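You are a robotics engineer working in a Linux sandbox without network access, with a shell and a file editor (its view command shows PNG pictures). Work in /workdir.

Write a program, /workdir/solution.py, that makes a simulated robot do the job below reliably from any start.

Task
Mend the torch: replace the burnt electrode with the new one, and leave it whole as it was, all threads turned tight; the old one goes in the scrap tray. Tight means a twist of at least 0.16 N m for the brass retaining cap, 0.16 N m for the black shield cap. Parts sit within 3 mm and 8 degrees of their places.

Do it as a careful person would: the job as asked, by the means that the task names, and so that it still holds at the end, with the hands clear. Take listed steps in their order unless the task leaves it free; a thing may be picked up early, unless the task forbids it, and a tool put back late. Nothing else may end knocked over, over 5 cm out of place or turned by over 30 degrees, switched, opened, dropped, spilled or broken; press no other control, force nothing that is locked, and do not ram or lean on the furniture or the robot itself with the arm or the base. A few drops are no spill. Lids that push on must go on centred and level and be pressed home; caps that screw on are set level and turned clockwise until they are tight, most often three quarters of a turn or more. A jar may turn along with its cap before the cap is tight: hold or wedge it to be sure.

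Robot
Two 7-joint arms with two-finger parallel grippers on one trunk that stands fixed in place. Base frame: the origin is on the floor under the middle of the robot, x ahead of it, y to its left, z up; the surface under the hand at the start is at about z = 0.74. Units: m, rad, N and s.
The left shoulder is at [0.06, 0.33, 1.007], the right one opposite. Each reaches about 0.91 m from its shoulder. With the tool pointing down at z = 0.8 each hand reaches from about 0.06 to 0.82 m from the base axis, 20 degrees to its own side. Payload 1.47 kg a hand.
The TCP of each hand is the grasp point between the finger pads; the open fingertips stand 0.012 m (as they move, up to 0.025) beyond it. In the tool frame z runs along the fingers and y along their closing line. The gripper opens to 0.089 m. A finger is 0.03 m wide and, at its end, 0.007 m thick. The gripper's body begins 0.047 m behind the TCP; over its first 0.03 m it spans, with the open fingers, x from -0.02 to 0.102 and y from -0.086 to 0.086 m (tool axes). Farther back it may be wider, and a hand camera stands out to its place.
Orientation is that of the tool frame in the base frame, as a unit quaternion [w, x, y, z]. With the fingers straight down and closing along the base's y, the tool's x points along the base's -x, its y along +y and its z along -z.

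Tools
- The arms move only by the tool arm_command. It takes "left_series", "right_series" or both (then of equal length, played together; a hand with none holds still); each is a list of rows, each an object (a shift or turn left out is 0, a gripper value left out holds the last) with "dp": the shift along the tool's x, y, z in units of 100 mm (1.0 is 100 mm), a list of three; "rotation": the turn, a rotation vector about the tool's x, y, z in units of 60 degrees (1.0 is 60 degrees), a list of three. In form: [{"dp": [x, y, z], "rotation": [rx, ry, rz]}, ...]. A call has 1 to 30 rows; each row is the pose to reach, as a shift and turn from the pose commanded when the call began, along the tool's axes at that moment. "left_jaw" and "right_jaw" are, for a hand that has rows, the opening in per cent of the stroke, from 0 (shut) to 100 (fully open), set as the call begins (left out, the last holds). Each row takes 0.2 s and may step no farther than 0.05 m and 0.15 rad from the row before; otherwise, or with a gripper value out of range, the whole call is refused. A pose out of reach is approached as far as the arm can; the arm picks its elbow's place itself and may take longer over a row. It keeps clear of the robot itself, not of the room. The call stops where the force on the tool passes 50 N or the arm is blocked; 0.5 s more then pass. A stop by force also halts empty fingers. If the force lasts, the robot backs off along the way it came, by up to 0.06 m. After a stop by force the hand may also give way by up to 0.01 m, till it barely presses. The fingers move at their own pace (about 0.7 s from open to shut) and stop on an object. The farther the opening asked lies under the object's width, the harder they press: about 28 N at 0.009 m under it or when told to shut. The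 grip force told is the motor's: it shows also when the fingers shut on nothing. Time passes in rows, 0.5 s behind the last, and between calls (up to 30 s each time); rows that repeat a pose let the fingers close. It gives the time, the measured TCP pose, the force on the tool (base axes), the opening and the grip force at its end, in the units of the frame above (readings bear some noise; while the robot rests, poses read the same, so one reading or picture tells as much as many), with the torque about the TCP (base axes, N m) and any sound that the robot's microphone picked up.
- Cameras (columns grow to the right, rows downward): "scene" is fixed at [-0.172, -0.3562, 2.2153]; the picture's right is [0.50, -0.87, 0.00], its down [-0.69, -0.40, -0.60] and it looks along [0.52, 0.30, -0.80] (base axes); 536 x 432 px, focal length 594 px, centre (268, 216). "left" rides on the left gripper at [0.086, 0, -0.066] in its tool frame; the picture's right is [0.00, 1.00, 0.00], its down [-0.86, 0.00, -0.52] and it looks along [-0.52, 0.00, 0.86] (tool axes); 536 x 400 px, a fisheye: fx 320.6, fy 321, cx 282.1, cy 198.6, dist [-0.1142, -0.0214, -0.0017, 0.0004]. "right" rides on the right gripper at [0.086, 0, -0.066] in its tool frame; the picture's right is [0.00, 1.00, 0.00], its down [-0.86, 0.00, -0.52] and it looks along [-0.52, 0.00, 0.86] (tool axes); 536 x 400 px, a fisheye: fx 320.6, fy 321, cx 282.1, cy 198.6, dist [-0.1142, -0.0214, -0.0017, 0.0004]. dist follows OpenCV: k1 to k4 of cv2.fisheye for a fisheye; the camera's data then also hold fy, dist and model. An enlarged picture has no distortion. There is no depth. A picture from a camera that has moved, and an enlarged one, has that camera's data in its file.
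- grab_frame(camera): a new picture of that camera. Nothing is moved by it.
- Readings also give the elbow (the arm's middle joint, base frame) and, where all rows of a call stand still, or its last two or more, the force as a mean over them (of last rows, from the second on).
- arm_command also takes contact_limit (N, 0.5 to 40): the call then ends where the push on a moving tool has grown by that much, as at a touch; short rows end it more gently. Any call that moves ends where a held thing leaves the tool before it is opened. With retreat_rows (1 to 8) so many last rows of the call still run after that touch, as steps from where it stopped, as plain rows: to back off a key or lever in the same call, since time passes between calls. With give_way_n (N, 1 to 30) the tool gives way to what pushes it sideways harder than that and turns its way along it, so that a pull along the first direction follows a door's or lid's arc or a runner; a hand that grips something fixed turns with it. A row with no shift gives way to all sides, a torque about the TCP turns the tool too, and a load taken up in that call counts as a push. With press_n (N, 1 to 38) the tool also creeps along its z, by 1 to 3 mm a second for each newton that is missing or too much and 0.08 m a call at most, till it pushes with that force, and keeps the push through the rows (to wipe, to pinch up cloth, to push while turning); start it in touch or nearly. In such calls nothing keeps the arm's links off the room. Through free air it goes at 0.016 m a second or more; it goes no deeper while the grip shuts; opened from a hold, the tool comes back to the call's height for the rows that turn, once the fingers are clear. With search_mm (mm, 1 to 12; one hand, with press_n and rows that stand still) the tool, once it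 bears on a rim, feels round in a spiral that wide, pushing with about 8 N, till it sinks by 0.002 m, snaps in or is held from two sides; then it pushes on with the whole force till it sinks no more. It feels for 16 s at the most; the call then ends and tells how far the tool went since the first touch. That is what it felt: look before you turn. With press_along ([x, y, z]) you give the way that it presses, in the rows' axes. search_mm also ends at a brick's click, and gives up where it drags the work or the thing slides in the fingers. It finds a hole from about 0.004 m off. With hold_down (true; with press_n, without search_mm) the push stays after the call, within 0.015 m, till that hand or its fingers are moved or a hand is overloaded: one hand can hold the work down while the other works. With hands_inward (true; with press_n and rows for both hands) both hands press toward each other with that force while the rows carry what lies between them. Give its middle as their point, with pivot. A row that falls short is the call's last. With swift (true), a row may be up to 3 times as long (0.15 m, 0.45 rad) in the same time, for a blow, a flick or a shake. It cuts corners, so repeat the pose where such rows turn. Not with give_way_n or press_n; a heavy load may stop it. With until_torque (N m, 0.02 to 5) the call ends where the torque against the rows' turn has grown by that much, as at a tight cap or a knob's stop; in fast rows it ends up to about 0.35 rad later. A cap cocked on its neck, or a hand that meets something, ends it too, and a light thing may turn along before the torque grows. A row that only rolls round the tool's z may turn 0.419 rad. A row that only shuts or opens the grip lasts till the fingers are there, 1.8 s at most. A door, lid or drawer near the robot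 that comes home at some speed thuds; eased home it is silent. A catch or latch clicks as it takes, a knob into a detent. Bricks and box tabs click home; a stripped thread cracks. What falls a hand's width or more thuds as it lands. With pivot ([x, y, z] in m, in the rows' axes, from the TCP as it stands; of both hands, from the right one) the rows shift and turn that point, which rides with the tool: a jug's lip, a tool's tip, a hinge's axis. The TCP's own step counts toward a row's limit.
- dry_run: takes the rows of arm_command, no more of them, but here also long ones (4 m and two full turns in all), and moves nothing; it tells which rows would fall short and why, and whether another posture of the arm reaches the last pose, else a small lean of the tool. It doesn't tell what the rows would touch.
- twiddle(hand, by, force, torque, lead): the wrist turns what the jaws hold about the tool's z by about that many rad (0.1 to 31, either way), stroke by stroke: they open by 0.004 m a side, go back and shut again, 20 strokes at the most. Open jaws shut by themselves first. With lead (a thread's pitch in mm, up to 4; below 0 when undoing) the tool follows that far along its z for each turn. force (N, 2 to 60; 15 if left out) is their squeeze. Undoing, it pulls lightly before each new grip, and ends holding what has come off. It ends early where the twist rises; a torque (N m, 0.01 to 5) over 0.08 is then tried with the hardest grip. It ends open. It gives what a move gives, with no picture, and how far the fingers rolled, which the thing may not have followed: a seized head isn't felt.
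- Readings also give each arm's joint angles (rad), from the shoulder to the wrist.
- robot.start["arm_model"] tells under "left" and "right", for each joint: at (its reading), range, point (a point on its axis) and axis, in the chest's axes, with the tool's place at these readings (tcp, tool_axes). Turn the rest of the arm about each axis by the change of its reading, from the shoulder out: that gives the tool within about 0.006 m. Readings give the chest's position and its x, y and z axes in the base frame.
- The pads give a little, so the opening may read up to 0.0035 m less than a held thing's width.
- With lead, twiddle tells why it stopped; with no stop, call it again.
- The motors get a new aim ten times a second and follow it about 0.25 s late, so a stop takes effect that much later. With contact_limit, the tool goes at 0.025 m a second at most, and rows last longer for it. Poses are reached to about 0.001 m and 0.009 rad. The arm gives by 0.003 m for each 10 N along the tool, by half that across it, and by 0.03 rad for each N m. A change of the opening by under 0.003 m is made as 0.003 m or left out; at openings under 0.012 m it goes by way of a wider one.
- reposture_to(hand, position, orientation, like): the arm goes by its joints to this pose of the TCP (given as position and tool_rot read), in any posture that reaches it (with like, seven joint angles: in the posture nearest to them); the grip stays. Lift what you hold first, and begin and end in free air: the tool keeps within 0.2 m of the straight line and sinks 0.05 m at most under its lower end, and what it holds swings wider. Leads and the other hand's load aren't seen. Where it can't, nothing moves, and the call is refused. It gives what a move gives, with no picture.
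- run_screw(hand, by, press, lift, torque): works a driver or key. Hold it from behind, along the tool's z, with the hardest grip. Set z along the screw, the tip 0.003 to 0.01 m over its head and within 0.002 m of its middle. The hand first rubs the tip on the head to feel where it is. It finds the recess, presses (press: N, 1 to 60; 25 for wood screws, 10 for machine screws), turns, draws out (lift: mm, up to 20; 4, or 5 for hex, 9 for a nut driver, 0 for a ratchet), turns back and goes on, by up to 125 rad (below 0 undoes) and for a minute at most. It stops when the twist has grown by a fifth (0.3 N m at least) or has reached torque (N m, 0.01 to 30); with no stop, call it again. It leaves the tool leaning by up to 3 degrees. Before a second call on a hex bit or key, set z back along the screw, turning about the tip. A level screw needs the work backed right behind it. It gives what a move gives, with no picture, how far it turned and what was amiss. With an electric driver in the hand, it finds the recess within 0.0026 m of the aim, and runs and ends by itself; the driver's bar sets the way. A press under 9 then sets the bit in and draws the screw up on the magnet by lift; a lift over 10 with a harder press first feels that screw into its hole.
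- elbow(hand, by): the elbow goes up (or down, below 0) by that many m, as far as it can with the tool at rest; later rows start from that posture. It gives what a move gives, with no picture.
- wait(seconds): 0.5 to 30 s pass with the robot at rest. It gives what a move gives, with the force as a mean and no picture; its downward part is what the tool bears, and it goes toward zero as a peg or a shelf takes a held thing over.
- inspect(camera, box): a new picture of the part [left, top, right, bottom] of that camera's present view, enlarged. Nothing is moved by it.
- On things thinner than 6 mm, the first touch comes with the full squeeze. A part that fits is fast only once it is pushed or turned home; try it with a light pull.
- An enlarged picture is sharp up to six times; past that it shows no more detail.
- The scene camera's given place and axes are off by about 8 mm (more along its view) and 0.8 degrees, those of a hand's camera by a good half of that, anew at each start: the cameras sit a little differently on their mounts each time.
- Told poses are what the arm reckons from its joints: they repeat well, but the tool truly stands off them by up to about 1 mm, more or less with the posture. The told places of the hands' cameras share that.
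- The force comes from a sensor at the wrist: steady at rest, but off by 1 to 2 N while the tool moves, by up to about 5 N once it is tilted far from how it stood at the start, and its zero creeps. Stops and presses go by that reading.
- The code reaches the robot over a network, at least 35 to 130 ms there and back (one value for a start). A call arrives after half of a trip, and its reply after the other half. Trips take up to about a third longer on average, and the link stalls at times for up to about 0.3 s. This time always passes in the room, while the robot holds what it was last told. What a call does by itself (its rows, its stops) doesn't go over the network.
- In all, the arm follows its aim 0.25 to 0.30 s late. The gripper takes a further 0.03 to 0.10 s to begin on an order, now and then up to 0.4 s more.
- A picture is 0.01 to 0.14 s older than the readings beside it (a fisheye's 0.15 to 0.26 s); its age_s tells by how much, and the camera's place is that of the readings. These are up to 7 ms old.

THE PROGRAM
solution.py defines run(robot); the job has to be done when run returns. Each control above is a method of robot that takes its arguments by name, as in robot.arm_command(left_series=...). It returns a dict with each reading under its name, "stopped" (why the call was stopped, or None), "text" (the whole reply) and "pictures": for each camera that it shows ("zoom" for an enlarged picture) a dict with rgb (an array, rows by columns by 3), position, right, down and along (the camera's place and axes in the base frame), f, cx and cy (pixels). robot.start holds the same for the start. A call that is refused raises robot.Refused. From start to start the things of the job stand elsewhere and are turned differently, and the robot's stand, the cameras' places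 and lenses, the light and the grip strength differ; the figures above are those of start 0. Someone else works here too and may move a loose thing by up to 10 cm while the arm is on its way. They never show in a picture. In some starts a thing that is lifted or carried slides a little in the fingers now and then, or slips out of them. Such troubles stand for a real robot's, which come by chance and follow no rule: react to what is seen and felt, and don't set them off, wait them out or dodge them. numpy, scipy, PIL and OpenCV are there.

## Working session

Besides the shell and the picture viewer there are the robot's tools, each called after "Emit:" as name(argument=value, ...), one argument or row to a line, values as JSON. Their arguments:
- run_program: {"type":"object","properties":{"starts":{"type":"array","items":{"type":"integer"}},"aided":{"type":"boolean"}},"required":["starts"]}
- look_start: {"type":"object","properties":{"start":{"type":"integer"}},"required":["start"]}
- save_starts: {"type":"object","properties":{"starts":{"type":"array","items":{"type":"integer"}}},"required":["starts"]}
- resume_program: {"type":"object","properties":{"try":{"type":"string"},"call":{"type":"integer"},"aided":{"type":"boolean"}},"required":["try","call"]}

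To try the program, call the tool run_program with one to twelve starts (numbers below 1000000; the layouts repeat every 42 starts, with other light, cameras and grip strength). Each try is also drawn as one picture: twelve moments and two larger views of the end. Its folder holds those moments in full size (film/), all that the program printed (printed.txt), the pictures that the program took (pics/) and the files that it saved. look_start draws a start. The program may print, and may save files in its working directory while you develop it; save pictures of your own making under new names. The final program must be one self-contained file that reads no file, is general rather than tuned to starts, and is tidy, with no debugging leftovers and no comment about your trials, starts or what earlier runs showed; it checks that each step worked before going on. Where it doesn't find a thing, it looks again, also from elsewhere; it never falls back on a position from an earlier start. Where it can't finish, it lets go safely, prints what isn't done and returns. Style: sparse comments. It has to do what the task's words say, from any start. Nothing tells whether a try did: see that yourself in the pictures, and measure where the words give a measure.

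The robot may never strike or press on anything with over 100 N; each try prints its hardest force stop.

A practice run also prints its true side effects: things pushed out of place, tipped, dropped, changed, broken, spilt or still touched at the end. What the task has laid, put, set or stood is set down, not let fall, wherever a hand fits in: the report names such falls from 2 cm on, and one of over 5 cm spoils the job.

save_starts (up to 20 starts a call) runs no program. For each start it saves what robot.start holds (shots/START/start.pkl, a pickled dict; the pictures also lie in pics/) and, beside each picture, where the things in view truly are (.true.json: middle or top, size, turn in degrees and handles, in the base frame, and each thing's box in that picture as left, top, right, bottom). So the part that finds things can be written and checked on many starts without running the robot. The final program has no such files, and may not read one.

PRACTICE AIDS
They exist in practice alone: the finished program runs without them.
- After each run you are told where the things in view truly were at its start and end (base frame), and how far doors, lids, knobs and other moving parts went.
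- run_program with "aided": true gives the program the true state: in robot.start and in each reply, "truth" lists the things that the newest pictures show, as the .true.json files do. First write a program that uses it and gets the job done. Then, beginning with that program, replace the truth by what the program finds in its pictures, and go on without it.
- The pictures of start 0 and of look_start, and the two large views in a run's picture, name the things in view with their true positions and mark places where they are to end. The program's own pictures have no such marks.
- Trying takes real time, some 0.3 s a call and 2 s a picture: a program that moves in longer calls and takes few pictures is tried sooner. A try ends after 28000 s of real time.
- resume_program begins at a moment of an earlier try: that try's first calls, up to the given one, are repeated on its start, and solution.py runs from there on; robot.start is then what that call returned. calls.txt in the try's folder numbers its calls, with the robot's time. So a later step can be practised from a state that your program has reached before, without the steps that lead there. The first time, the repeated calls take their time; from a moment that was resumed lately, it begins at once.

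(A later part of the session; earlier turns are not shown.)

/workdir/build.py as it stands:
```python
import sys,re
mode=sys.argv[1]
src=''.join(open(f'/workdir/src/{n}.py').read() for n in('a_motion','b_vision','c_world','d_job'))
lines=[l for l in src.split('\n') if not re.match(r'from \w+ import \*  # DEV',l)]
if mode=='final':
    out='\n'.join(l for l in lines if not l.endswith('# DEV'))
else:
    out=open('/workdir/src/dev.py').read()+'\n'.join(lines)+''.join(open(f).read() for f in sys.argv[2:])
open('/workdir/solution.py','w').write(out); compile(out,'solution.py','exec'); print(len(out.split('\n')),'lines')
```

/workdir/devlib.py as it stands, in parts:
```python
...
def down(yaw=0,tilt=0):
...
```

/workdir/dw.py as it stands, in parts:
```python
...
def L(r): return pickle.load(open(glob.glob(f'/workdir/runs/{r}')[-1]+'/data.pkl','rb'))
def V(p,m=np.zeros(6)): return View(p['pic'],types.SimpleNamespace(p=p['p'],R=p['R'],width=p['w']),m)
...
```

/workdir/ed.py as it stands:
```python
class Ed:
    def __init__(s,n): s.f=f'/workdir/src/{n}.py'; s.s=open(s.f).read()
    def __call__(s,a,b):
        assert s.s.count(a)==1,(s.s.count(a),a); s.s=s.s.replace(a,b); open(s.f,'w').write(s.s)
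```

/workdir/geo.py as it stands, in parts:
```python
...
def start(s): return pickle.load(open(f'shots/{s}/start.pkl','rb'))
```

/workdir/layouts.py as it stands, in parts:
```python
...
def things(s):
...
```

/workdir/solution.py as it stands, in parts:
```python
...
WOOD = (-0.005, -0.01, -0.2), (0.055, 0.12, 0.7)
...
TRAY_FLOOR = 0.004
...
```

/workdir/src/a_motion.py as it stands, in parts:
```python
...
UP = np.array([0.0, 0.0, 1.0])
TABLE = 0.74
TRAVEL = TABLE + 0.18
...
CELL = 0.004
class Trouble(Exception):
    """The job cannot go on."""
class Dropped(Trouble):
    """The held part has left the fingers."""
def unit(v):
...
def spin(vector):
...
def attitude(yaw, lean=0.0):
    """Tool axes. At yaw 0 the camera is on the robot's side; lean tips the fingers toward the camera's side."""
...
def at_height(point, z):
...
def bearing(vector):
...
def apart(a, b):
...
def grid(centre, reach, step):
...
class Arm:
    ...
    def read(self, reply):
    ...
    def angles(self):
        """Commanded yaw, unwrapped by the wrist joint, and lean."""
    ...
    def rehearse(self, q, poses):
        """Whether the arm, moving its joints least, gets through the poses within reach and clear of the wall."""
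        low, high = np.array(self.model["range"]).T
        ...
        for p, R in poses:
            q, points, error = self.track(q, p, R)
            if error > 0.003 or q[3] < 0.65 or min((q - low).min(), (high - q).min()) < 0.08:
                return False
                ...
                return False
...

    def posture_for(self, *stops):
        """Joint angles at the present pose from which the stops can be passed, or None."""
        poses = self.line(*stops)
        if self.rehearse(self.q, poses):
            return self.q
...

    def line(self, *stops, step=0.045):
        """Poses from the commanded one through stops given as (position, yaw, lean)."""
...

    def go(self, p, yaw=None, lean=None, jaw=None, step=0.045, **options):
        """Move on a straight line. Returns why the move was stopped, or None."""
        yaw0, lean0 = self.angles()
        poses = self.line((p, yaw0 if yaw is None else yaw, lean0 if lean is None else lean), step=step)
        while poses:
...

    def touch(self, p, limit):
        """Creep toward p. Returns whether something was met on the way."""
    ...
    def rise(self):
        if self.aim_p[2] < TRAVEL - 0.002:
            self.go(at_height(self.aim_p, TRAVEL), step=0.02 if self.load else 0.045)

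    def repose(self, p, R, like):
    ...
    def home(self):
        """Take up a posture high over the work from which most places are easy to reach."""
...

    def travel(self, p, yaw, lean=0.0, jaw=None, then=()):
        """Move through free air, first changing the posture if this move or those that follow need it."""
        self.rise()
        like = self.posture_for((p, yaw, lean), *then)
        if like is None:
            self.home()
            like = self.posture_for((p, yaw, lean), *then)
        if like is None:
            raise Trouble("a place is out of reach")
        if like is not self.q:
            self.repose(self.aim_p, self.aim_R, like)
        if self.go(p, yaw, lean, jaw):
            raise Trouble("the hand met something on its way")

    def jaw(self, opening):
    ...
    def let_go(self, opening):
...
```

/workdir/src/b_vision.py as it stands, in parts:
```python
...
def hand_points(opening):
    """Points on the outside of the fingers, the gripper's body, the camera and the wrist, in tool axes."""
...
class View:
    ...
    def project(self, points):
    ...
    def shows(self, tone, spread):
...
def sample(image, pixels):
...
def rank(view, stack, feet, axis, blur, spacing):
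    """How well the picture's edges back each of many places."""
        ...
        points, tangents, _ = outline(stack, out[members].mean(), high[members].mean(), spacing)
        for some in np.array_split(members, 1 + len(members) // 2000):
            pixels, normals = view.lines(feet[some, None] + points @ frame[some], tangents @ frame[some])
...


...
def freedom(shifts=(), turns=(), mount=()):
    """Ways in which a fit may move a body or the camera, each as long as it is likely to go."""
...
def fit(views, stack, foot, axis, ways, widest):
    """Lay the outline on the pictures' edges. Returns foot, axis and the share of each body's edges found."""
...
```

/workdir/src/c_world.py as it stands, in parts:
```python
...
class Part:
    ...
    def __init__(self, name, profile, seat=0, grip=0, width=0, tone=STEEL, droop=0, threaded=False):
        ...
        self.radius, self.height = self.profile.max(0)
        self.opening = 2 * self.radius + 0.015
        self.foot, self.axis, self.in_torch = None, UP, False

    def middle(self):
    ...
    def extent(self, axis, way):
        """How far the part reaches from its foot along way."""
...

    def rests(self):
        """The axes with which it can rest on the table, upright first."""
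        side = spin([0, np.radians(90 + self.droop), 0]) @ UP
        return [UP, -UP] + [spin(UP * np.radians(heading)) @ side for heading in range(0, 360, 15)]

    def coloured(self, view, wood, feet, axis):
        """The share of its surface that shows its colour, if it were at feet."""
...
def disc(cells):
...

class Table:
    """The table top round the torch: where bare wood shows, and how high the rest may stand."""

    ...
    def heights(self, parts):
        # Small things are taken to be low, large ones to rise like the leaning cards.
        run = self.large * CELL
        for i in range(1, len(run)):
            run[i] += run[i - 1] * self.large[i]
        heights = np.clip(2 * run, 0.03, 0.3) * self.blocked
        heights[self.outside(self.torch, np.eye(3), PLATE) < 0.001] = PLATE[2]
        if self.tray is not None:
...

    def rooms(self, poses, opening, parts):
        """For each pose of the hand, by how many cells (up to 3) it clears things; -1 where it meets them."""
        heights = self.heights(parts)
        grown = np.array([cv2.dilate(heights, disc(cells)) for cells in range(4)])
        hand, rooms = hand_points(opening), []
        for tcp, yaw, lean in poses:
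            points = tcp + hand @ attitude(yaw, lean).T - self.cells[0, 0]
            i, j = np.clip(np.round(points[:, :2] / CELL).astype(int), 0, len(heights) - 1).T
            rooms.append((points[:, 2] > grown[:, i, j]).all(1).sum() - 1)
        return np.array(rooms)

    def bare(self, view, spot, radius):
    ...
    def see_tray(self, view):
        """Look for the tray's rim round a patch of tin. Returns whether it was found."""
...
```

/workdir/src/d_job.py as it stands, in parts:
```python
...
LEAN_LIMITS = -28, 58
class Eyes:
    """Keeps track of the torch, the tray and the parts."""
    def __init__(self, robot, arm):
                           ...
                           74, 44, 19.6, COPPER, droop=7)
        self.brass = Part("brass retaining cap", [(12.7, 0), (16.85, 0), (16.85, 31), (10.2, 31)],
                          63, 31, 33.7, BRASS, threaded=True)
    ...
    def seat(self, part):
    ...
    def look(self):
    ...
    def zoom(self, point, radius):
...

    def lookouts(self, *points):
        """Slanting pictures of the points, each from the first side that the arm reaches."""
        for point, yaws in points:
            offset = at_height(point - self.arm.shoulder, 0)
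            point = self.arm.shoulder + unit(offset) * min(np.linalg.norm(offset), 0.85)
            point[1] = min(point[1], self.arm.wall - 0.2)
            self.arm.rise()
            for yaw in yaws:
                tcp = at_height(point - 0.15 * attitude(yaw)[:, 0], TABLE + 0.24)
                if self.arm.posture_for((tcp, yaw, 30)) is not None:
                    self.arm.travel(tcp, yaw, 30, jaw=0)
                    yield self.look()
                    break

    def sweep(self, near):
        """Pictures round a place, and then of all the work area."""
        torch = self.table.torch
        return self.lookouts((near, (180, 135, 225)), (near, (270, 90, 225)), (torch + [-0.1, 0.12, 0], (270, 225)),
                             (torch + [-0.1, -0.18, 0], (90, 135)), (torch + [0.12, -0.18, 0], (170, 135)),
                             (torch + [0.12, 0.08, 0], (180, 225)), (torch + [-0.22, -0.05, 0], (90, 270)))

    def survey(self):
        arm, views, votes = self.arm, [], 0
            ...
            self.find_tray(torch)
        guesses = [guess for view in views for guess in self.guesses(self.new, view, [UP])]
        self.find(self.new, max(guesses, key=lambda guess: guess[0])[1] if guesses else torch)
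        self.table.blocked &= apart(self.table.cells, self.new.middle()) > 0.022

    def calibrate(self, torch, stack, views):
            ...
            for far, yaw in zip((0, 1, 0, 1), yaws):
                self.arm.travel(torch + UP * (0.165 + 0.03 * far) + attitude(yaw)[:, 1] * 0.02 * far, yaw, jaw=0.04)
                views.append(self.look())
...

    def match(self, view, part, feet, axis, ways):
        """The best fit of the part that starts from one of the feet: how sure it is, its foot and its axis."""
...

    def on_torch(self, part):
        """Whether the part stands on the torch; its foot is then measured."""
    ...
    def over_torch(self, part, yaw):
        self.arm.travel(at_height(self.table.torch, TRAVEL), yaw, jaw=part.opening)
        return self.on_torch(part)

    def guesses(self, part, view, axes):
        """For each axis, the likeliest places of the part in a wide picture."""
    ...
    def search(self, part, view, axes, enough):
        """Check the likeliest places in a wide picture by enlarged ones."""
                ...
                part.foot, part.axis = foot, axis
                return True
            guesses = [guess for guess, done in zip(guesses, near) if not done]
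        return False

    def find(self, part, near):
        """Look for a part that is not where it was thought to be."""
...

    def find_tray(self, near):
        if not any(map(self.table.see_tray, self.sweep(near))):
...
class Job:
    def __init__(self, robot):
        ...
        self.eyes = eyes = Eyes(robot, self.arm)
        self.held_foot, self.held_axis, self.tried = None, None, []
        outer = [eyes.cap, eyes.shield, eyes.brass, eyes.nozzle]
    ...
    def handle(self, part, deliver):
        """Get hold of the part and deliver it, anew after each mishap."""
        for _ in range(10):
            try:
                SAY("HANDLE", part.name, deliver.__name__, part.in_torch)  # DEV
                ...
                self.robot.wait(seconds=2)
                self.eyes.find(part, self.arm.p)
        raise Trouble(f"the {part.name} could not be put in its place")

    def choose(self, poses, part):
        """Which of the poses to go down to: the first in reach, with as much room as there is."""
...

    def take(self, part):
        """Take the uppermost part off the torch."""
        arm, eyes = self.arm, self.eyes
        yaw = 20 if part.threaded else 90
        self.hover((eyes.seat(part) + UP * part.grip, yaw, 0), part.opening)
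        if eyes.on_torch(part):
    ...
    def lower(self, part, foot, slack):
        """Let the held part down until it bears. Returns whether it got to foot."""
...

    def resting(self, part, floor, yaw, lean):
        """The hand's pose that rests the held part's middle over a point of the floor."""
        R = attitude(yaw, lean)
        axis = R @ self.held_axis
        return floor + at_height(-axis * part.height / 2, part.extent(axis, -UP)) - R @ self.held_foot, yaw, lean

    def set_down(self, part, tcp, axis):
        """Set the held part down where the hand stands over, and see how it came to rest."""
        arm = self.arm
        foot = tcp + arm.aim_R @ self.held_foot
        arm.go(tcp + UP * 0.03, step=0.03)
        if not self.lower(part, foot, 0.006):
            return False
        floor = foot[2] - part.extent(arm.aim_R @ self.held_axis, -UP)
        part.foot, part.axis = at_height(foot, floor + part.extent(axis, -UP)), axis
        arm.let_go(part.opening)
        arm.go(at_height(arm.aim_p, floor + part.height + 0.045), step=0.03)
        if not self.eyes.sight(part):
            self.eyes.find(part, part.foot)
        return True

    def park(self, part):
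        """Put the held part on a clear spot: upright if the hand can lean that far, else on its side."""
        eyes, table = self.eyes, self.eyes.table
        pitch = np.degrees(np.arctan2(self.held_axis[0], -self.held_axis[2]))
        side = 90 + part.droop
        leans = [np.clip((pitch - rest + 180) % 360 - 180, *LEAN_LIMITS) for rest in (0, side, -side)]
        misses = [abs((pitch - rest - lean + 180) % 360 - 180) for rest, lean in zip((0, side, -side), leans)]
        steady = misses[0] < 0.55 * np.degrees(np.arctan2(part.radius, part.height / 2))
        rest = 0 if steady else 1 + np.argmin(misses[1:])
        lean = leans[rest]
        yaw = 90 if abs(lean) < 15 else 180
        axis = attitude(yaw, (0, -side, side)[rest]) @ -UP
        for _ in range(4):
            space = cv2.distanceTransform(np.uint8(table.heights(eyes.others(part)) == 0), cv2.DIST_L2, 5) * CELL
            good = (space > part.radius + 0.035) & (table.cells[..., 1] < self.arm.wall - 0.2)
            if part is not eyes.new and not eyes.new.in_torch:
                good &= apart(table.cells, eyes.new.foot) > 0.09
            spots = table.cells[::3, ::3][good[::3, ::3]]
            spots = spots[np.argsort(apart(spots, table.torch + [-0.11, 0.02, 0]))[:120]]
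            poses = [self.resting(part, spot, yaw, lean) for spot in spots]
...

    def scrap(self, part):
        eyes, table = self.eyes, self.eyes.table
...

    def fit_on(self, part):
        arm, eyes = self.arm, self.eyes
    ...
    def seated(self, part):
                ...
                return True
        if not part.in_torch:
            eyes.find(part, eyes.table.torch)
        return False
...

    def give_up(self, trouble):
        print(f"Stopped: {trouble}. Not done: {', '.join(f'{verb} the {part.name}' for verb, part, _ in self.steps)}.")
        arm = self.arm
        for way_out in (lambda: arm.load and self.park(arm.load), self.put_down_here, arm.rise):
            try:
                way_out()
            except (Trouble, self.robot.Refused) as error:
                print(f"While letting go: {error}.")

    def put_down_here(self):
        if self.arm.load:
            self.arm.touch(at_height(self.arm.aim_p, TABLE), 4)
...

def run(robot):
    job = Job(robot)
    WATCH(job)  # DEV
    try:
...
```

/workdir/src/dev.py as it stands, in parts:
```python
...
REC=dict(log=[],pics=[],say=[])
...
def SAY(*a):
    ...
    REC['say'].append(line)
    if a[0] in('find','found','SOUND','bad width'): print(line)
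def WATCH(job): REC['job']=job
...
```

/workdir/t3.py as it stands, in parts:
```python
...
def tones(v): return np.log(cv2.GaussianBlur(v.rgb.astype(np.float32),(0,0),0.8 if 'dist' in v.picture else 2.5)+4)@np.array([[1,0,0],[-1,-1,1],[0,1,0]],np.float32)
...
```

```bash
cd /workdir && cp -r src src_v1 && python - <<'E'
from ed import Ed
a=Ed('a_motion')
a("if error > 0.003 or q[3] < 0.65 or min(","if error > 0.003 or not 0.65 < q[3] < 2.7 or min(")
a('''    def travel(self, p, yaw, lean=0.0, jaw=None, then=()):
        """Move through free air, first changing the posture if this move or those that follow need it."""
        self.rise()
        like = self.posture_for((p, yaw, lean), *then)
        if like is None:
            self.home()
            like = self.posture_for((p, yaw, lean), *then)
        if like is None:
            raise Trouble("a place is out of reach")
        if like is not self.q:
            self.repose(self.aim_p, self.aim_R, like)
        if self.go(p, yaw, lean, jaw):
            raise Trouble("the hand met something on its way")
''','''    def set_out(self, routes, jaw=None):
        """Go to the first stop of the first route that the arm can follow. Returns its index, or None."""
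        self.rise()
        for afresh in (False, True) if len(routes) else ():
            if afresh:
                self.home()
            for i, route in enumerate(routes):
                like = self.posture_for(*route)
                if like is not None:
                    if like is not self.q:
                        self.repose(self.aim_p, self.aim_R, like)
                    if self.go(*route[0], jaw):
                        raise Trouble("the hand met something on its way")
                    return i
        return None

    def travel(self, *stops, jaw=None):
        if self.set_out([stops], jaw) is None:
            raise Trouble("a place is out of reach")
''')
a('''    def go(self, p, yaw=None, lean=None, jaw=None, step=0.045, **options):
        """Move on a straight line. Returns why the move was stopped, or None."""
        yaw0, lean0 = self.angles()
''','''    def go(self, p, yaw=None, lean=None, jaw=None, step=None, **options):
        """Move on a straight line, gently when loaded. Returns why the move was stopped, or None."""
        (yaw0, lean0), step = self.angles(), step or (0.02 if self.load else 0.045)
''')
a("self.go(at_height(self.aim_p, TRAVEL), step=0.02 if self.load else 0.045)","self.go(at_height(self.aim_p, TRAVEL))")
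a('''        poses = self.line(*stops)
        if self.rehearse(self.q, poses):''','''        if any(np.linalg.norm(p - 0.27 * attitude(yaw, lean)[:, 2] - self.shoulder) > 0.71 for p, yaw, lean in stops):
            return None
        poses = self.line(*stops)
        if self.rehearse(self.q, poses):''')

c=Ed('c_world')
c('''        self.opening = 2 * self.radius + 0.015
''','''        self.opening = 2 * self.radius + 0.015
''')
c('''    def rests(self):
        """The axes with which it can rest on the table, upright first."""
        side = spin([0, np.radians(90 + self.droop), 0]) @ UP
        return [UP, -UP] + [spin(UP * np.radians(heading)) @ side for heading in range(0, 360, 15)]
''','''    def lying(self, heading):
        return spin(UP * np.radians(heading)) @ spin([0, np.radians(90 + self.droop), 0]) @ UP

    def rests(self):
        return [UP, -UP] + [self.lying(heading) for heading in range(0, 360, 15)]

    def settle(self, axis):
        """The axis with which it comes to rest when let go like this, and the angle through which it tips."""
        tilt = np.degrees(np.arccos(np.clip(axis[2], -1, 1)))
        if tilt < 0.55 * np.degrees(np.arctan2(self.radius, self.height / 2)):
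            return UP, tilt
        return self.lying(bearing(axis)), abs(tilt - 90 - self.droop)

    def footing(self, floors, axis):
        """Its foot when it rests with its middle over points of the floor."""
        return floors + at_height(-axis * self.height / 2, self.extent(axis, -UP))
''')
c('''class Table:''','''def peaks(scores, places, least):
    """Up to four places of the highest scores, well apart."""
    found = []
    while len(found) < 4 and scores.max(initial=0) > least:
        found.append(places[np.unravel_index(scores.argmax(), scores.shape)])
        scores = scores * (apart(places, found[-1]) > 0.04)
    return found


class Table:''')
c('''        run = self.large * CELL
        for i in range(1, len(run)):
            run[i] += run[i - 1] * self.large[i]
        heights = np.clip(2 * run, 0.03, 0.3) * self.blocked
''','''        run = (self.large & (self.cells[..., 0] > self.torch[0] - 0.15)) * CELL
        for i in range(1, len(run)):
            run[i] += run[i - 1] * self.large[i]
        heights = np.clip(2 * run + (self.cells[..., 1] > self.wall), 0.03, 0.3) * self.blocked
''')
c('''    def rooms(self, poses, opening, parts):
        """For each pose of the hand, by how many cells (up to 3) it clears things; -1 where it meets them."""
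        heights = self.heights(parts)
        grown = np.array([cv2.dilate(heights, disc(cells)) for cells in range(4)])
        hand, rooms = hand_points(opening), []
        for tcp, yaw, lean in poses:
            points = tcp + hand @ attitude(yaw, lean).T - self.cells[0, 0]
            i, j = np.clip(np.round(points[:, :2] / CELL).astype(int), 0, len(heights) - 1).T
            rooms.append((points[:, 2] > grown[:, i, j]).all(1).sum() - 1)
        return np.array(rooms)
''','''    def under(self, points):
        """Indices of the cells under the points."""
        cells = np.round((points - self.cells[0, 0])[..., :2] / CELL).astype(int).clip(0, len(self.cells) - 1)
        return cells[..., 0], cells[..., 1]

    def floors(self, points):
        """The points of the table, the torch's plate or the tray's floor under these."""
        heights = self.heights([])[self.under(points)]
        return points * [1, 1, 0] + UP * (TABLE + heights * (heights < 0.01))[..., None]

    def rooms(self, poses, openings, parts):
        """For each pose of the hand, by how many cells (up to 3) it clears things; -1 where it meets them."""
        heights, rooms = self.heights(parts), []
        grown = TABLE + np.dstack([cv2.dilate(heights, disc(cells)) for cells in range(4)])
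        hands = {opening: hand_points(opening) for opening in set(openings)}
        for (tcp, yaw, lean), opening in zip(poses, openings):
            points = tcp + hands[opening] @ attitude(yaw, lean).T
            rooms.append((points[:, 2:] > grown[self.under(points)]).all(0).sum() - 1)
        return np.array(rooms)

    def not_wood(self, view):
        return (1 - view.shows(self.wood + WOOD[0], WOOD[1])) * (view.tones[..., 2] > 1.9)

    def novelties(self, view, part, others):
        """Places where something of the part's size shows on what was bare wood."""
        heights, spots = self.heights(others), self.cells + UP * part.radius
        tops, rays, hidden = cv2.dilate(heights, disc(2)), view.eye - spots, heights > 0
        for z in np.arange(0, 0.13, 0.005):
            hidden |= tops[self.under(spots + rays * z / rays[..., 2:])] > z + part.radius + 0.003
        odd = sample(self.not_wood(view), view.project(spots)) * ~hidden
        return peaks(cv2.GaussianBlur(odd, (0, 0), 1.3 + 0.45 * part.radius / CELL), self.cells, 0.2)
''')

d=Ed('d_job')
s=d.s
i,j=s.index("    def lookouts(self"),s.index("    def survey(self")
d(s[i:j],'''    def lookouts(self, *points):
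        """Slanting pictures of the points, each from the first side that the arm reaches."""
        for point, yaws in points:
            poses = [(at_height(point - back * attitude(yaw)[:, 0], TABLE + 0.24), yaw, lean)
                     for back, lean in ((0.15, 30), (0.27, 45)) for yaw in yaws]
            rooms = self.table.rooms(poses, [0] * len(poses), []) if self.table else [3] * len(poses)
            if self.arm.set_out([[pose] for pose, room in zip(poses, rooms) if room == 3], jaw=0) is not None:
                yield self.look()

    def both_sides(self, point):
        return self.lookouts((point, (180, 150, 210, 120, 60)), (point, (270, 240, 90, 300, 220, 140)))

    def sweep(self, near):
        """Pictures round a place, and then of all the work area."""
        yield from self.both_sides(near)
        for x, y, yaws in ((-0.1, 0.17, (270, 225)), (-0.22, -0.05, (90, 270)), (-0.1, -0.18, (90, 135)),
                           (0.12, -0.18, (170, 135)), (0.12, 0.12, (180, 225))):
            yield from self.lookouts((self.table.torch + [x, y, 0], yaws))

''')
d('''        guesses = [guess for view in views for guess in self.guesses(self.new, view, [UP])]
        self.find(self.new, max(guesses, key=lambda guess: guess[0])[1] if guesses else torch)
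''','''        self.find(self.new, self.guesses(self.new, views, [UP]) or [torch + [0.1, 0, 0]])
''')
d('''                self.arm.travel(torch + UP * (0.165 + 0.03 * far) + attitude(yaw)[:, 1] * 0.02 * far, yaw, jaw=0.04)''',
  '''                self.arm.travel((torch + UP * (0.165 + 0.03 * far) + attitude(yaw)[:, 1] * 0.02 * far, yaw, 0), jaw=0.04)''')
s=d.s
i,j=s.index("    def match(self"),s.index("    def on_torch(self")
d(s[i:j],'''    def match(self, views, part, foot, axis, ways, widest):
        """Fit the part to the pictures. Returns how sure the fit is, its foot and its axis."""
        foot, axis, found = fit(views, [part.profile], foot, axis, ways, widest)
        colour = np.mean([part.coloured(view, self.table.wood, foot, axis) for view in views])
        SAY("  match", part.name, foot, axis, found, colour)  # DEV
        return found[0] * min(1, 0.5 + 1.25 * colour), foot, axis

    def match_height(self, part, foot, axis, heights):
        view = self.zoom(foot + axis * part.height / 2 + UP * np.mean(heights) / 2, part.height / 2 + 0.016)
        feet = foot + np.arange(*heights, 0.0005)[:, None] * UP
        foot = feet[rank(view, [part.profile], feet, axis, 3, 0.002).argmax()]
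        return self.match([view], part, foot, axis, freedom(np.diag([0.0004, 0.0004, 0.002])), 5)

    def match_loose(self, view, part, foot, axis):
        feet = grid(foot, 0.007, 0.0007).reshape(-1, 3)
        foot = feet[rank(view, [part.profile], feet, axis, 3, 0.002).argmax()]
        turns = [] if abs(axis[2]) > 0.9 else [UP * 0.1, np.cross(UP, axis) * 0.03]
        return self.match([view], part, foot, axis, freedom(np.eye(3)[:2] * 0.002, turns), 20 if turns else 5)

    def sight(self, part):
        """Measure a loose part at its known place. Returns whether it is still there, the same way round."""
        view = self.zoom(part.middle(), part.height / 2 + 0.016)
        sure, foot, axis = self.match_loose(view, part, part.foot, part.axis)
        if sure < 0.35:
            return False
        part.foot, part.axis = foot, axis
        if part is not self.old:
            flipped, foot, axis = self.match_loose(view, part, foot + axis * part.height, -axis)
            if flipped > sure + 0.05:
                part.foot, part.axis = foot, axis
                return False
        return True

''')
d("self.arm.travel(at_height(self.table.torch, TRAVEL), yaw, jaw=part.opening)","self.arm.travel((at_height(self.table.torch, TRAVEL), yaw, 0), jaw=part.opening)")
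s=d.s
i,j=s.index("    def guesses(self"),s.index("    def find_tray(self")
d(s[i:j],'''    def guesses(self, part, views, axes):
        """The places at which the wide pictures look most like the part, also close to other things."""
        table, shown, best = self.table, 0, 0
        floors = table.floors(table.cells)
        for view in views:
            like = view.shows(table.wood + part.tone[0], part.tone[1]) * table.not_wood(view)
            shown += cv2.dilate(sample(like, view.project(floors + UP * part.radius)), disc(2)) > 0.5
        floors = floors[(cv2.erode(table.heights(self.others(part)), disc(4)) < 0.01) & (shown > 1)]
        floors = np.vstack([floors, floors + [CELL / 2, CELL / 2, 0]])
        for axis in axes:
            feet = part.footing(floors, axis)
            scores = [rank(view, [part.profile], feet, axis, 1.2, 0.003) * part.coloured(view, table.wood, feet, axis)
                      for view in views]
            best = np.maximum(best, np.sort(scores, 0)[-2:].mean(0))
        return peaks(best, floors, 0.08)

    def examine(self, part, place):
        """The best fit of the part near the place, whichever way it rests, from two enlarged pictures."""
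        floors = self.table.floors(grid(place, 0.024, 0.002).reshape(-1, 3))
        views = [self.zoom(at_height(place, TABLE + part.radius), part.height / 2 + 0.03) for _ in self.both_sides(place)]
        starts, fits = [], [(0, None, None)]
        for axis in part.rests() if views else ():
            feet = part.footing(floors, axis)
            scores = sum(rank(view, [part.profile], feet, axis, 5, 0.0025) for view in views)
            starts.append((scores.max(), feet[scores.argmax()], axis))
        for _, foot, axis in sorted(starts, key=lambda start: -start[0])[:6]:
            turns = [] if abs(axis[2]) > 0.9 else [UP * 0.1, np.cross(UP, axis) * 0.03]
            fits.append(self.match(views, part, foot, axis, freedom(np.eye(3)[:2] * 0.002, turns), 20))
        return max(fits, key=lambda found: found[0])

    def suspects(self, part, likely):
        yield from (place for place in likely if place[2] < TABLE + 0.06)
        views = []
        for view in self.sweep(likely[0]):
            views.append(view)
            yield from self.table.novelties(view, part, self.others(part))
        if len(views) > 1:
            yield from self.guesses(part, views, part.rests())

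    def find(self, part, likely):
        """Look for a part, first at or round the likely places."""
        SAY("find", part.name, likely)  # DEV
        part.foot, part.in_torch = None, False
        if apart(likely[0], self.table.torch) < 0.04 and self.over_torch(part, 90):
            return
        best, seen = (0, None, None), [self.table.torch]
        for place in self.suspects(part, likely):
            if apart(np.array(seen), place).min() > 0.02:
                seen.append(place)
                best = max(best, self.examine(part, place), key=lambda found: found[0])
                SAY("examined", place, best)  # DEV
                if best[0] > 0.56:
                    break
        else:
            if self.over_torch(part, 180):
                return
        if best[0] < 0.42:
            raise Trouble(f"the {part.name} was not found")
        _, part.foot, part.axis = best
        SAY("found", part.name, part.middle(), part.axis, best[0], len(seen) - 1)  # DEV

''')
d("self.held_foot, self.held_axis, self.tried = None, None, []","self.held_foot, self.held_axis, self.opening, self.origin = None, None, 0.03, None\n        self.tried, self.waiting = [], []")
d("        for _ in range(10):\n            try:","        for _ in range(14):\n            try:")
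d("self.eyes.find(part, self.arm.p)","self.eyes.find(part, [self.arm.p])")
s=d.s
i,j=s.index("    def choose(self"),s.index("    def take(self")
d(s[i:j],'''    def approach(self, poses, rooms, jaw=None):
        """Go over the first of the poses in reach, with as much room as there is. Returns its index, or None."""
        order = np.argsort(-rooms, kind="stable")[:min((rooms >= 0).sum(), 150)]
        routes = [[(at_height(poses[i][0], TRAVEL), *poses[i][1:]), poses[i]] for i in order]
        taken = self.arm.set_out(routes, jaw)
        SAY("choose", taken, len(order), taken is not None and (poses[order[taken]], rooms[order[taken]]))  # DEV
        return None if taken is None else order[taken]

    def hover(self, pose, jaw=None):
        self.arm.travel((at_height(pose[0], TRAVEL), *pose[1:]), pose, jaw=jaw)

    def stances(self, point):
        """Yaws and leans for a place, the handiest first. Leaning reaches farther, or nearer."""
        outward = 180 + round(bearing(point - self.arm.shoulder), -1)
        return ([(yaw, 0) for yaw in sorted(range(30, 331, 15), key=lambda yaw: abs(yaw - 90))]
                + [(outward + side, lean) for sides in ((0, -20, 20, -40, 40), (60, -60, 80, -80))
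                   for lean in (20, 30, 40, 50, 56, -25) for side in sides])

    @staticmethod
    def grasp(part, foot, axis, yaw, lean, shift=0.0, lift=0.0):
        """The hand's pose for a loose part. For a lying one, yaw counts from its top end."""
        if abs(axis[2]) < 0.9:
            yaw = (yaw + 180 + bearing(axis)) % 360
        lowest = 0.0015 + 0.025 * np.cos(np.radians(lean)) + 0.015 * abs(np.sin(np.radians(lean)))
        if axis[2] > 0.9:
            return foot + UP * max(part.grip, lowest), yaw, lean
        side = attitude(yaw)[:, 0]
        if lean < 0:
            # To be stood up by leaning over, the part has to reach beyond the fingers.
            tcp = foot + side * (0.028 - part.extent(axis, -side))
        else:
            tcp = foot + axis * part.height / 2 + side * (shift - 0.025 * np.sin(np.radians(lean)))
        return at_height(tcp, foot[2] - part.extent(axis, -UP) + lowest + lift), yaw, lean

    def close_on(self, part, endwise=False):
        """Shut the fingers on the part. Returns whether they hold it."""
        arm = self.arm
        arm.jaw(0)
        width = part.height if endwise else part.width
        if not width - 0.005 < arm.width < (width + 0.003 if part.axis[2] > 0.9 else self.opening - 0.008):
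            SAY("bad width", arm.width)  # DEV
            arm.jaw(self.opening)
            return False
        # The pads centre the part and square it to themselves.
        self.held_axis = unit(arm.R.T @ part.axis * ([0, 1, 0] if endwise else [1, 0, 1]))
        self.held_foot = arm.R.T @ (part.middle() - arm.p) * [1, 0, 1] - self.held_axis * part.height / 2
        arm.load, part.in_torch, self.tried, self.origin = part, False, [], (arm.aim_p, *arm.angles())
        return True

    def ways_to_pick(self, part):
        """Stances for a loose part, first those from which it can be stood up, and the opening for each."""
        if part.axis[2] > 0.9:
            return [(stance, part.opening) for stance in self.stances(part.foot)]
        if part.axis[2] < -0.9:
            return [((yaw, lean or LEAN_LIMITS[0]), part.opening) for yaw, lean in self.stances(part.foot)]
        ways = [] if part is self.eyes.old else [((0, LEAN_LIMITS[0]), part.opening)]
        return ways + [((yaw, lean, shift, lift), part.height + 0.018 if yaw % 180 else part.opening)
                       for lift in ((0, 0.008) if part.radius > 0.012 else (0,)) for shift in (0, 0.011, -0.011)
                       for lean in (0, 25, 45) for yaw in (0, 180, 90, 270)]

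    def pick(self, part):
        """Pick up a loose part, looking at it again at each stage of the way down."""
        arm, eyes, upright = self.arm, self.eyes, part.axis[2] > 0.9
        stances, openings = zip(*sorted(self.ways_to_pick(part), key=lambda way: self.tried.count(way[0])))
        poses = [self.grasp(part, part.foot, part.axis, *stance) for stance in stances]
        rooms = eyes.table.rooms(poses, openings, eyes.others(part))
        if not upright:
            arm.home()
        best = self.approach(poses, np.minimum(rooms, 3 if upright else 1), part.opening)
        if best is None:
            self.make_room(part)
            return False
        stance, self.opening = stances[best], openings[best]
        self.tried.append(stance)

        def aim():
            return self.grasp(part, part.foot, part.axis, *stance)[:2]

        if eyes.sight(part):
            arm.go(at_height(aim()[0], part.foot[2] + part.extent(part.axis, UP) + 0.042), aim()[1], jaw=self.opening)
            if eyes.sight(part):
                tcp, yaw = aim()
                arm.go(at_height(tcp, arm.aim_p[2]), yaw)
                if not arm.touch(tcp, 6) and not arm.go(tcp) and eyes.sight(part):
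                    arm.go(aim()[0])
                    if self.close_on(part, self.opening != part.opening):
                        return True
        eyes.find(part, [part.middle()])
        return False

    def make_room(self, part):
        """Move the nearest loose part out of the way."""
        near = [other for other in self.eyes.others(part) if apart(other.middle(), part.middle()) < 0.1
                and not other.in_torch and other is not self.eyes.old and other not in self.waiting]
        if not near:
            raise Trouble(f"the hand cannot get at the {part.name}")
        self.waiting.append(part)
        self.handle(min(near, key=lambda other: apart(other.middle(), part.middle())), self.park)
        self.waiting.pop()

''')
d('''        yaw = 20 if part.threaded else 90
        self.hover(''','''        yaw, self.opening = 20 if part.threaded else 90, part.opening
        self.hover(''')
d('''                return True
        eyes.find(part, eyes.table.torch)
        return False

    def unscrew''','''                return True
        eyes.find(part, [eyes.table.torch])
        return False

    def unscrew''')
d('''        if not part.in_torch:
            eyes.find(part, eyes.table.torch)''','''        if not part.in_torch:
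            eyes.find(part, [eyes.table.torch])''')
s=d.s
i,j=s.index("    def resting(self"),s.index("    def fit_on(self")
d(s[i:j],'''    def resting(self, part, floor, yaw, lean):
        """The hand's pose that rests the held part's middle over a point of the floor."""
        R = attitude(yaw, lean)
        return part.footing(floor, R @ self.held_axis) - R @ self.held_foot, yaw, lean

    def set_down(self, part, floor):
        """Set the held part down on the point that the hand stands over, and see how it came to rest."""
        arm, axis = self.arm, self.arm.aim_R @ self.held_axis
        foot = part.footing(floor, axis)
        arm.go(foot - arm.aim_R @ self.held_foot + UP * 0.03)
        if not self.lower(part, foot, 0.006):
            return False
        part.axis = part.settle(axis)[0]
        part.foot = part.footing(floor, part.axis)
        arm.let_go(self.opening)
        arm.go(at_height(arm.aim_p, floor[2] + part.height + 0.045), step=0.03)
        if not self.eyes.sight(part):
            self.eyes.find(part, [floor])
        return True

    def clear_spots(self, part):
        eyes, table = self.eyes, self.eyes.table
        space = cv2.distanceTransform(np.uint8(table.heights(eyes.others(part)) == 0), cv2.DIST_L2, 5) * CELL
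        good = (space > part.radius + 0.035) & (table.cells[..., 1] < self.arm.wall - 0.2)
        if part is not eyes.new and not eyes.new.in_torch:
            good &= apart(table.cells, eyes.new.foot) > 0.09
        spots = table.cells[::4, ::4][good[::4, ::4]]
        return spots[np.argsort(apart(spots, table.torch + [-0.11, 0.02, 0]))[:200]]

    def park(self, part):
        """Put the held part on a clear spot: upright if the hand can lean that far, else on its side."""
        eyes, table = self.eyes, self.eyes.table

        def awkwardness(lean):
            axis, tipping = part.settle(attitude(0, lean) @ self.held_axis)
            return axis[2] < 0.9, tipping + 0.01 * abs(lean)

        lean = min(range(LEAN_LIMITS[0], LEAN_LIMITS[1] + 1), key=awkwardness)
        on_side = awkwardness(lean)[0]
        for _ in range(4):
            spots, others = self.clear_spots(part), eyes.others(part)
            if lean == 0 and not on_side:
                ways = [(spot, yaw) for yaw in (90, 180, 270) for spot in spots[:70]]
            else:
                ways = [(spot, yaw) for spot in spots for yaw in (180, 210, 150, 240, 120, 270, 90)]
            poses = [self.resting(part, spot, yaw, lean) for spot, yaw in ways]
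            rooms = table.rooms(poses, [self.opening] * len(ways), others)
            if on_side:
                rooms = np.minimum(rooms, [self.room_to_raise(part, *way, lean) for way in ways])
            best = self.approach(poses, rooms)
            if best is None:
                break
            spot = ways[best][0]
            if (lean > 15 or table.bare(eyes.look(), spot, part.radius + 0.012)) and self.set_down(part, spot):
                return True
            table.blocked |= apart(table.cells, spot) < 0.02
        raise Trouble(f"no clear spot was found for the {part.name}")

    def scrap(self, part):
        eyes, table = self.eyes, self.eyes.table
        for _ in range(6):
            tray = table.tray
            poses = [self.resting(part, tray + UP * TRAY_FLOOR, *stance) for stance in self.stances(tray)]
            best = self.approach(poses, table.rooms(poses, [self.opening] * len(poses), eyes.others(part)))
            if best is None:
                break
            if not table.see_tray(eyes.look()):
                eyes.find_tray(tray)
                self.hover(poses[best])
            if apart(table.tray, tray) < 0.007 and self.set_down(part, tray + UP * TRAY_FLOOR):
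                self.arm.rise()
                if not table.see_tray(eyes.look()):
                    eyes.find_tray(tray)
                SAY("tray", table.tray, part.foot)  # DEV
                return apart(part.middle(), table.tray) < 0.035
        raise Trouble("the scrap tray could not be reached")

''')
d('''                rooms = np.minimum(rooms, [self.room_to_raise(part, *way, lean) for way in ways])
''','''                rooms = np.minimum(rooms, self.rooms_to_raise(part, ways, lean))
''')
d('''    def scrap(self, part):''','''    def rooms_to_raise(self, part, ways, lean):
        """For each way of laying the held part down, the room for the grasp that then stands it up."""
        axes = [part.settle(attitude(yaw, lean) @ self.held_axis)[0] for _, yaw in ways]
        poses = [self.grasp(part, part.footing(spot, axis), axis, 0, LEAN_LIMITS[0]) for (spot, _), axis in zip(ways, axes)]
        handy = [55 < yaw < 185 and 0.36 < apart(tcp + 0.13 * attitude(yaw)[:, 0], self.arm.shoulder) < 0.66
                 for tcp, yaw, _ in poses]
        return np.where(handy, self.eyes.table.rooms(poses, [part.opening] * len(ways), self.eyes.others(part)), -1)

    def scrap(self, part):''')
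s=d.s
i,j=s.index("    def give_up(self"),s.index("\n\ndef run(")
d(s[i:j],'''    def give_up(self, trouble):
        print(f"Stopped: {trouble}. Not done: {', '.join(f'{verb} the {part.name}' for verb, part, _ in self.steps)}.")
        arm = self.arm
        for way_out in (lambda: arm.load and self.park(arm.load), lambda: arm.load and self.hover(self.origin),
                        lambda: arm.load and arm.touch(at_height(arm.aim_p, TABLE), 4),
                        lambda: arm.let_go(self.opening), arm.rise):
            try:
                way_out()
            except (Trouble, self.robot.Refused) as error:
                print(f"While letting go: {error}.")
''')
d("[(12.7, 0), (16.85, 0)","[(13.9, 0), (16.85, 0)")
b=Ed('b_vision')
b('''        for some in np.array_split(members, 1 + len(members) // 2000):''','''        for some in np.array_split(members, 1 + len(members) // 2000) if len(points) else ():''')
E
python build.py dev
cat > srv.py <<'E'
from dd import *
import json,re
for f in sorted(glob.glob('runs/026_*')+glob.glob('runs/027_*')+glob.glob('runs/024_*')):
    D=L(f[5:]); e=Eyes(None,None); m=D['pics'][-1]['mount']
    vs=[V(p,m) for p in D['pics'][:13] if 'dist' in p['pic']]
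    e.table=Table(D['table']['torch'],vs)
    for p in e.built_in: p.foot=e.seat(p)
    any(map(e.table.see_tray,vs))
    l=[x for x in D['say'] if 'found new' in x][0]; true=np.array(re.search(r'electrode \[(.*?)\]',l)[1].split(),float)
    t0=time.time(); g=e.guesses(e.new,vs,[UP]); print(f[9:],[int(1e3*apart(x,true)) for x in g],'%.1f'%(time.time()-t0),end=' | ')
E
python srv.py
```

```text
1208 lines
start132 [0] 0.8 | start133 [1] 0.7 | start134 [3] 0.7 | start135 [1] 0.6 | start147 [2] 0.7 | start158 [4] 0.8 | start171 [0] 1.0 | start174 [3] 0.7 | start175 [1] 0.6 | start176 [3] 0.7 | start177 [0] 0.6 | start178 [0] 0.8 | start189 [1] 0.7 | start190 [2] 0.8 | start192 [0] 0.9 | start198 [1] 0.9 | start200 [1] 0.6 | start206 [2] 0.6 | start42 [0] 0.6 | start43 [1] 0.6 | start44 [1] 0.6 | start45 [1] 0.6 | start47 [1] 0.6 | start54 [1] 0.7 | start55 [1] 0.6 | start56 [1] 0.6 | 
```

```bash
cd /workdir && cat > inj_drop.py <<'E'

# fault injection: let each part fall once, somewhere on a carry
_go=Arm.go; _S=dict(seen=set(),rng=None,truth={})
_PIC=PIC
def PIC(arm,view,r):
    _PIC(arm,view,r); _S['truth'].update(REC['pics'][-1]['truth'])
_SAY=SAY
def SAY(*a):
    _SAY(*a)
    if a[0]=='found' and _S['seen']:
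        t=_S['truth'].get({'shield':'torch shield','nozzle':'copper nozzle'}.get(a[1],a[1])); T=REC['job'].eyes.table.torch
        if t: print('  found',a[1][:6],((a[2]-T)*1e3).astype(int),'tilt %.0f/%d'%(np.degrees(np.arccos(a[3][2])),t.get('tilt',0)),'err %.0f'%(1e3*np.linalg.norm(a[2]-t['centre'])),'%.2f'%a[4],a[5])
def _inj(self,p,yaw=None,lean=None,jaw=None,step=None,**o):
    part=self.load
    if part and part.name not in _S['seen'] and not o and np.linalg.norm(p-self.aim_p)>.045:
        rng=_S['rng']=_S['rng'] or np.random.default_rng(int(abs(REC['job'].eyes.mount[0])*1e7))
        if rng.random()<(.4 if part.name[-4:]=='rode' else .22):
            _S['seen'].add(part.name); f=rng.uniform(.1,.9); y0,l0=self.angles()
            y1,l1=y0 if yaw is None else yaw,l0 if lean is None else lean
            _go(self,self.aim_p+f*(p-self.aim_p),y0+f*(y1-y0),l0+f*(l1-l0)); self.load=None
            print('DROP',part.name[:6],((self.p-REC['job'].eyes.table.torch)*1e3).astype(int))
            if p[2]<self.aim_p[2]-.01: self.jaw(self.width+.012)
            else: _go(self,p,y1,l1,jaw=self.width+.012,step=.02)
            _go(self,at_height(self.aim_p,max(self.aim_p[2],TRAVEL)))
            self.jaw(0); raise Dropped('x')
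    return _go(self,p,yaw,lean,jaw,step,**o)
Arm.go=_inj
E
python - <<'E'
s=open('/workdir/src/dev.py').read()
s=s.replace("if a[0] in('find','found','SOUND','bad width'): print(line)","if a[0]=='bad width' or 'leant' in line: print(line)")
open('/workdir/src/dev.py','w').write(s)
E
python build.py dev inj_drop.py
```

```text
1235 lines
```

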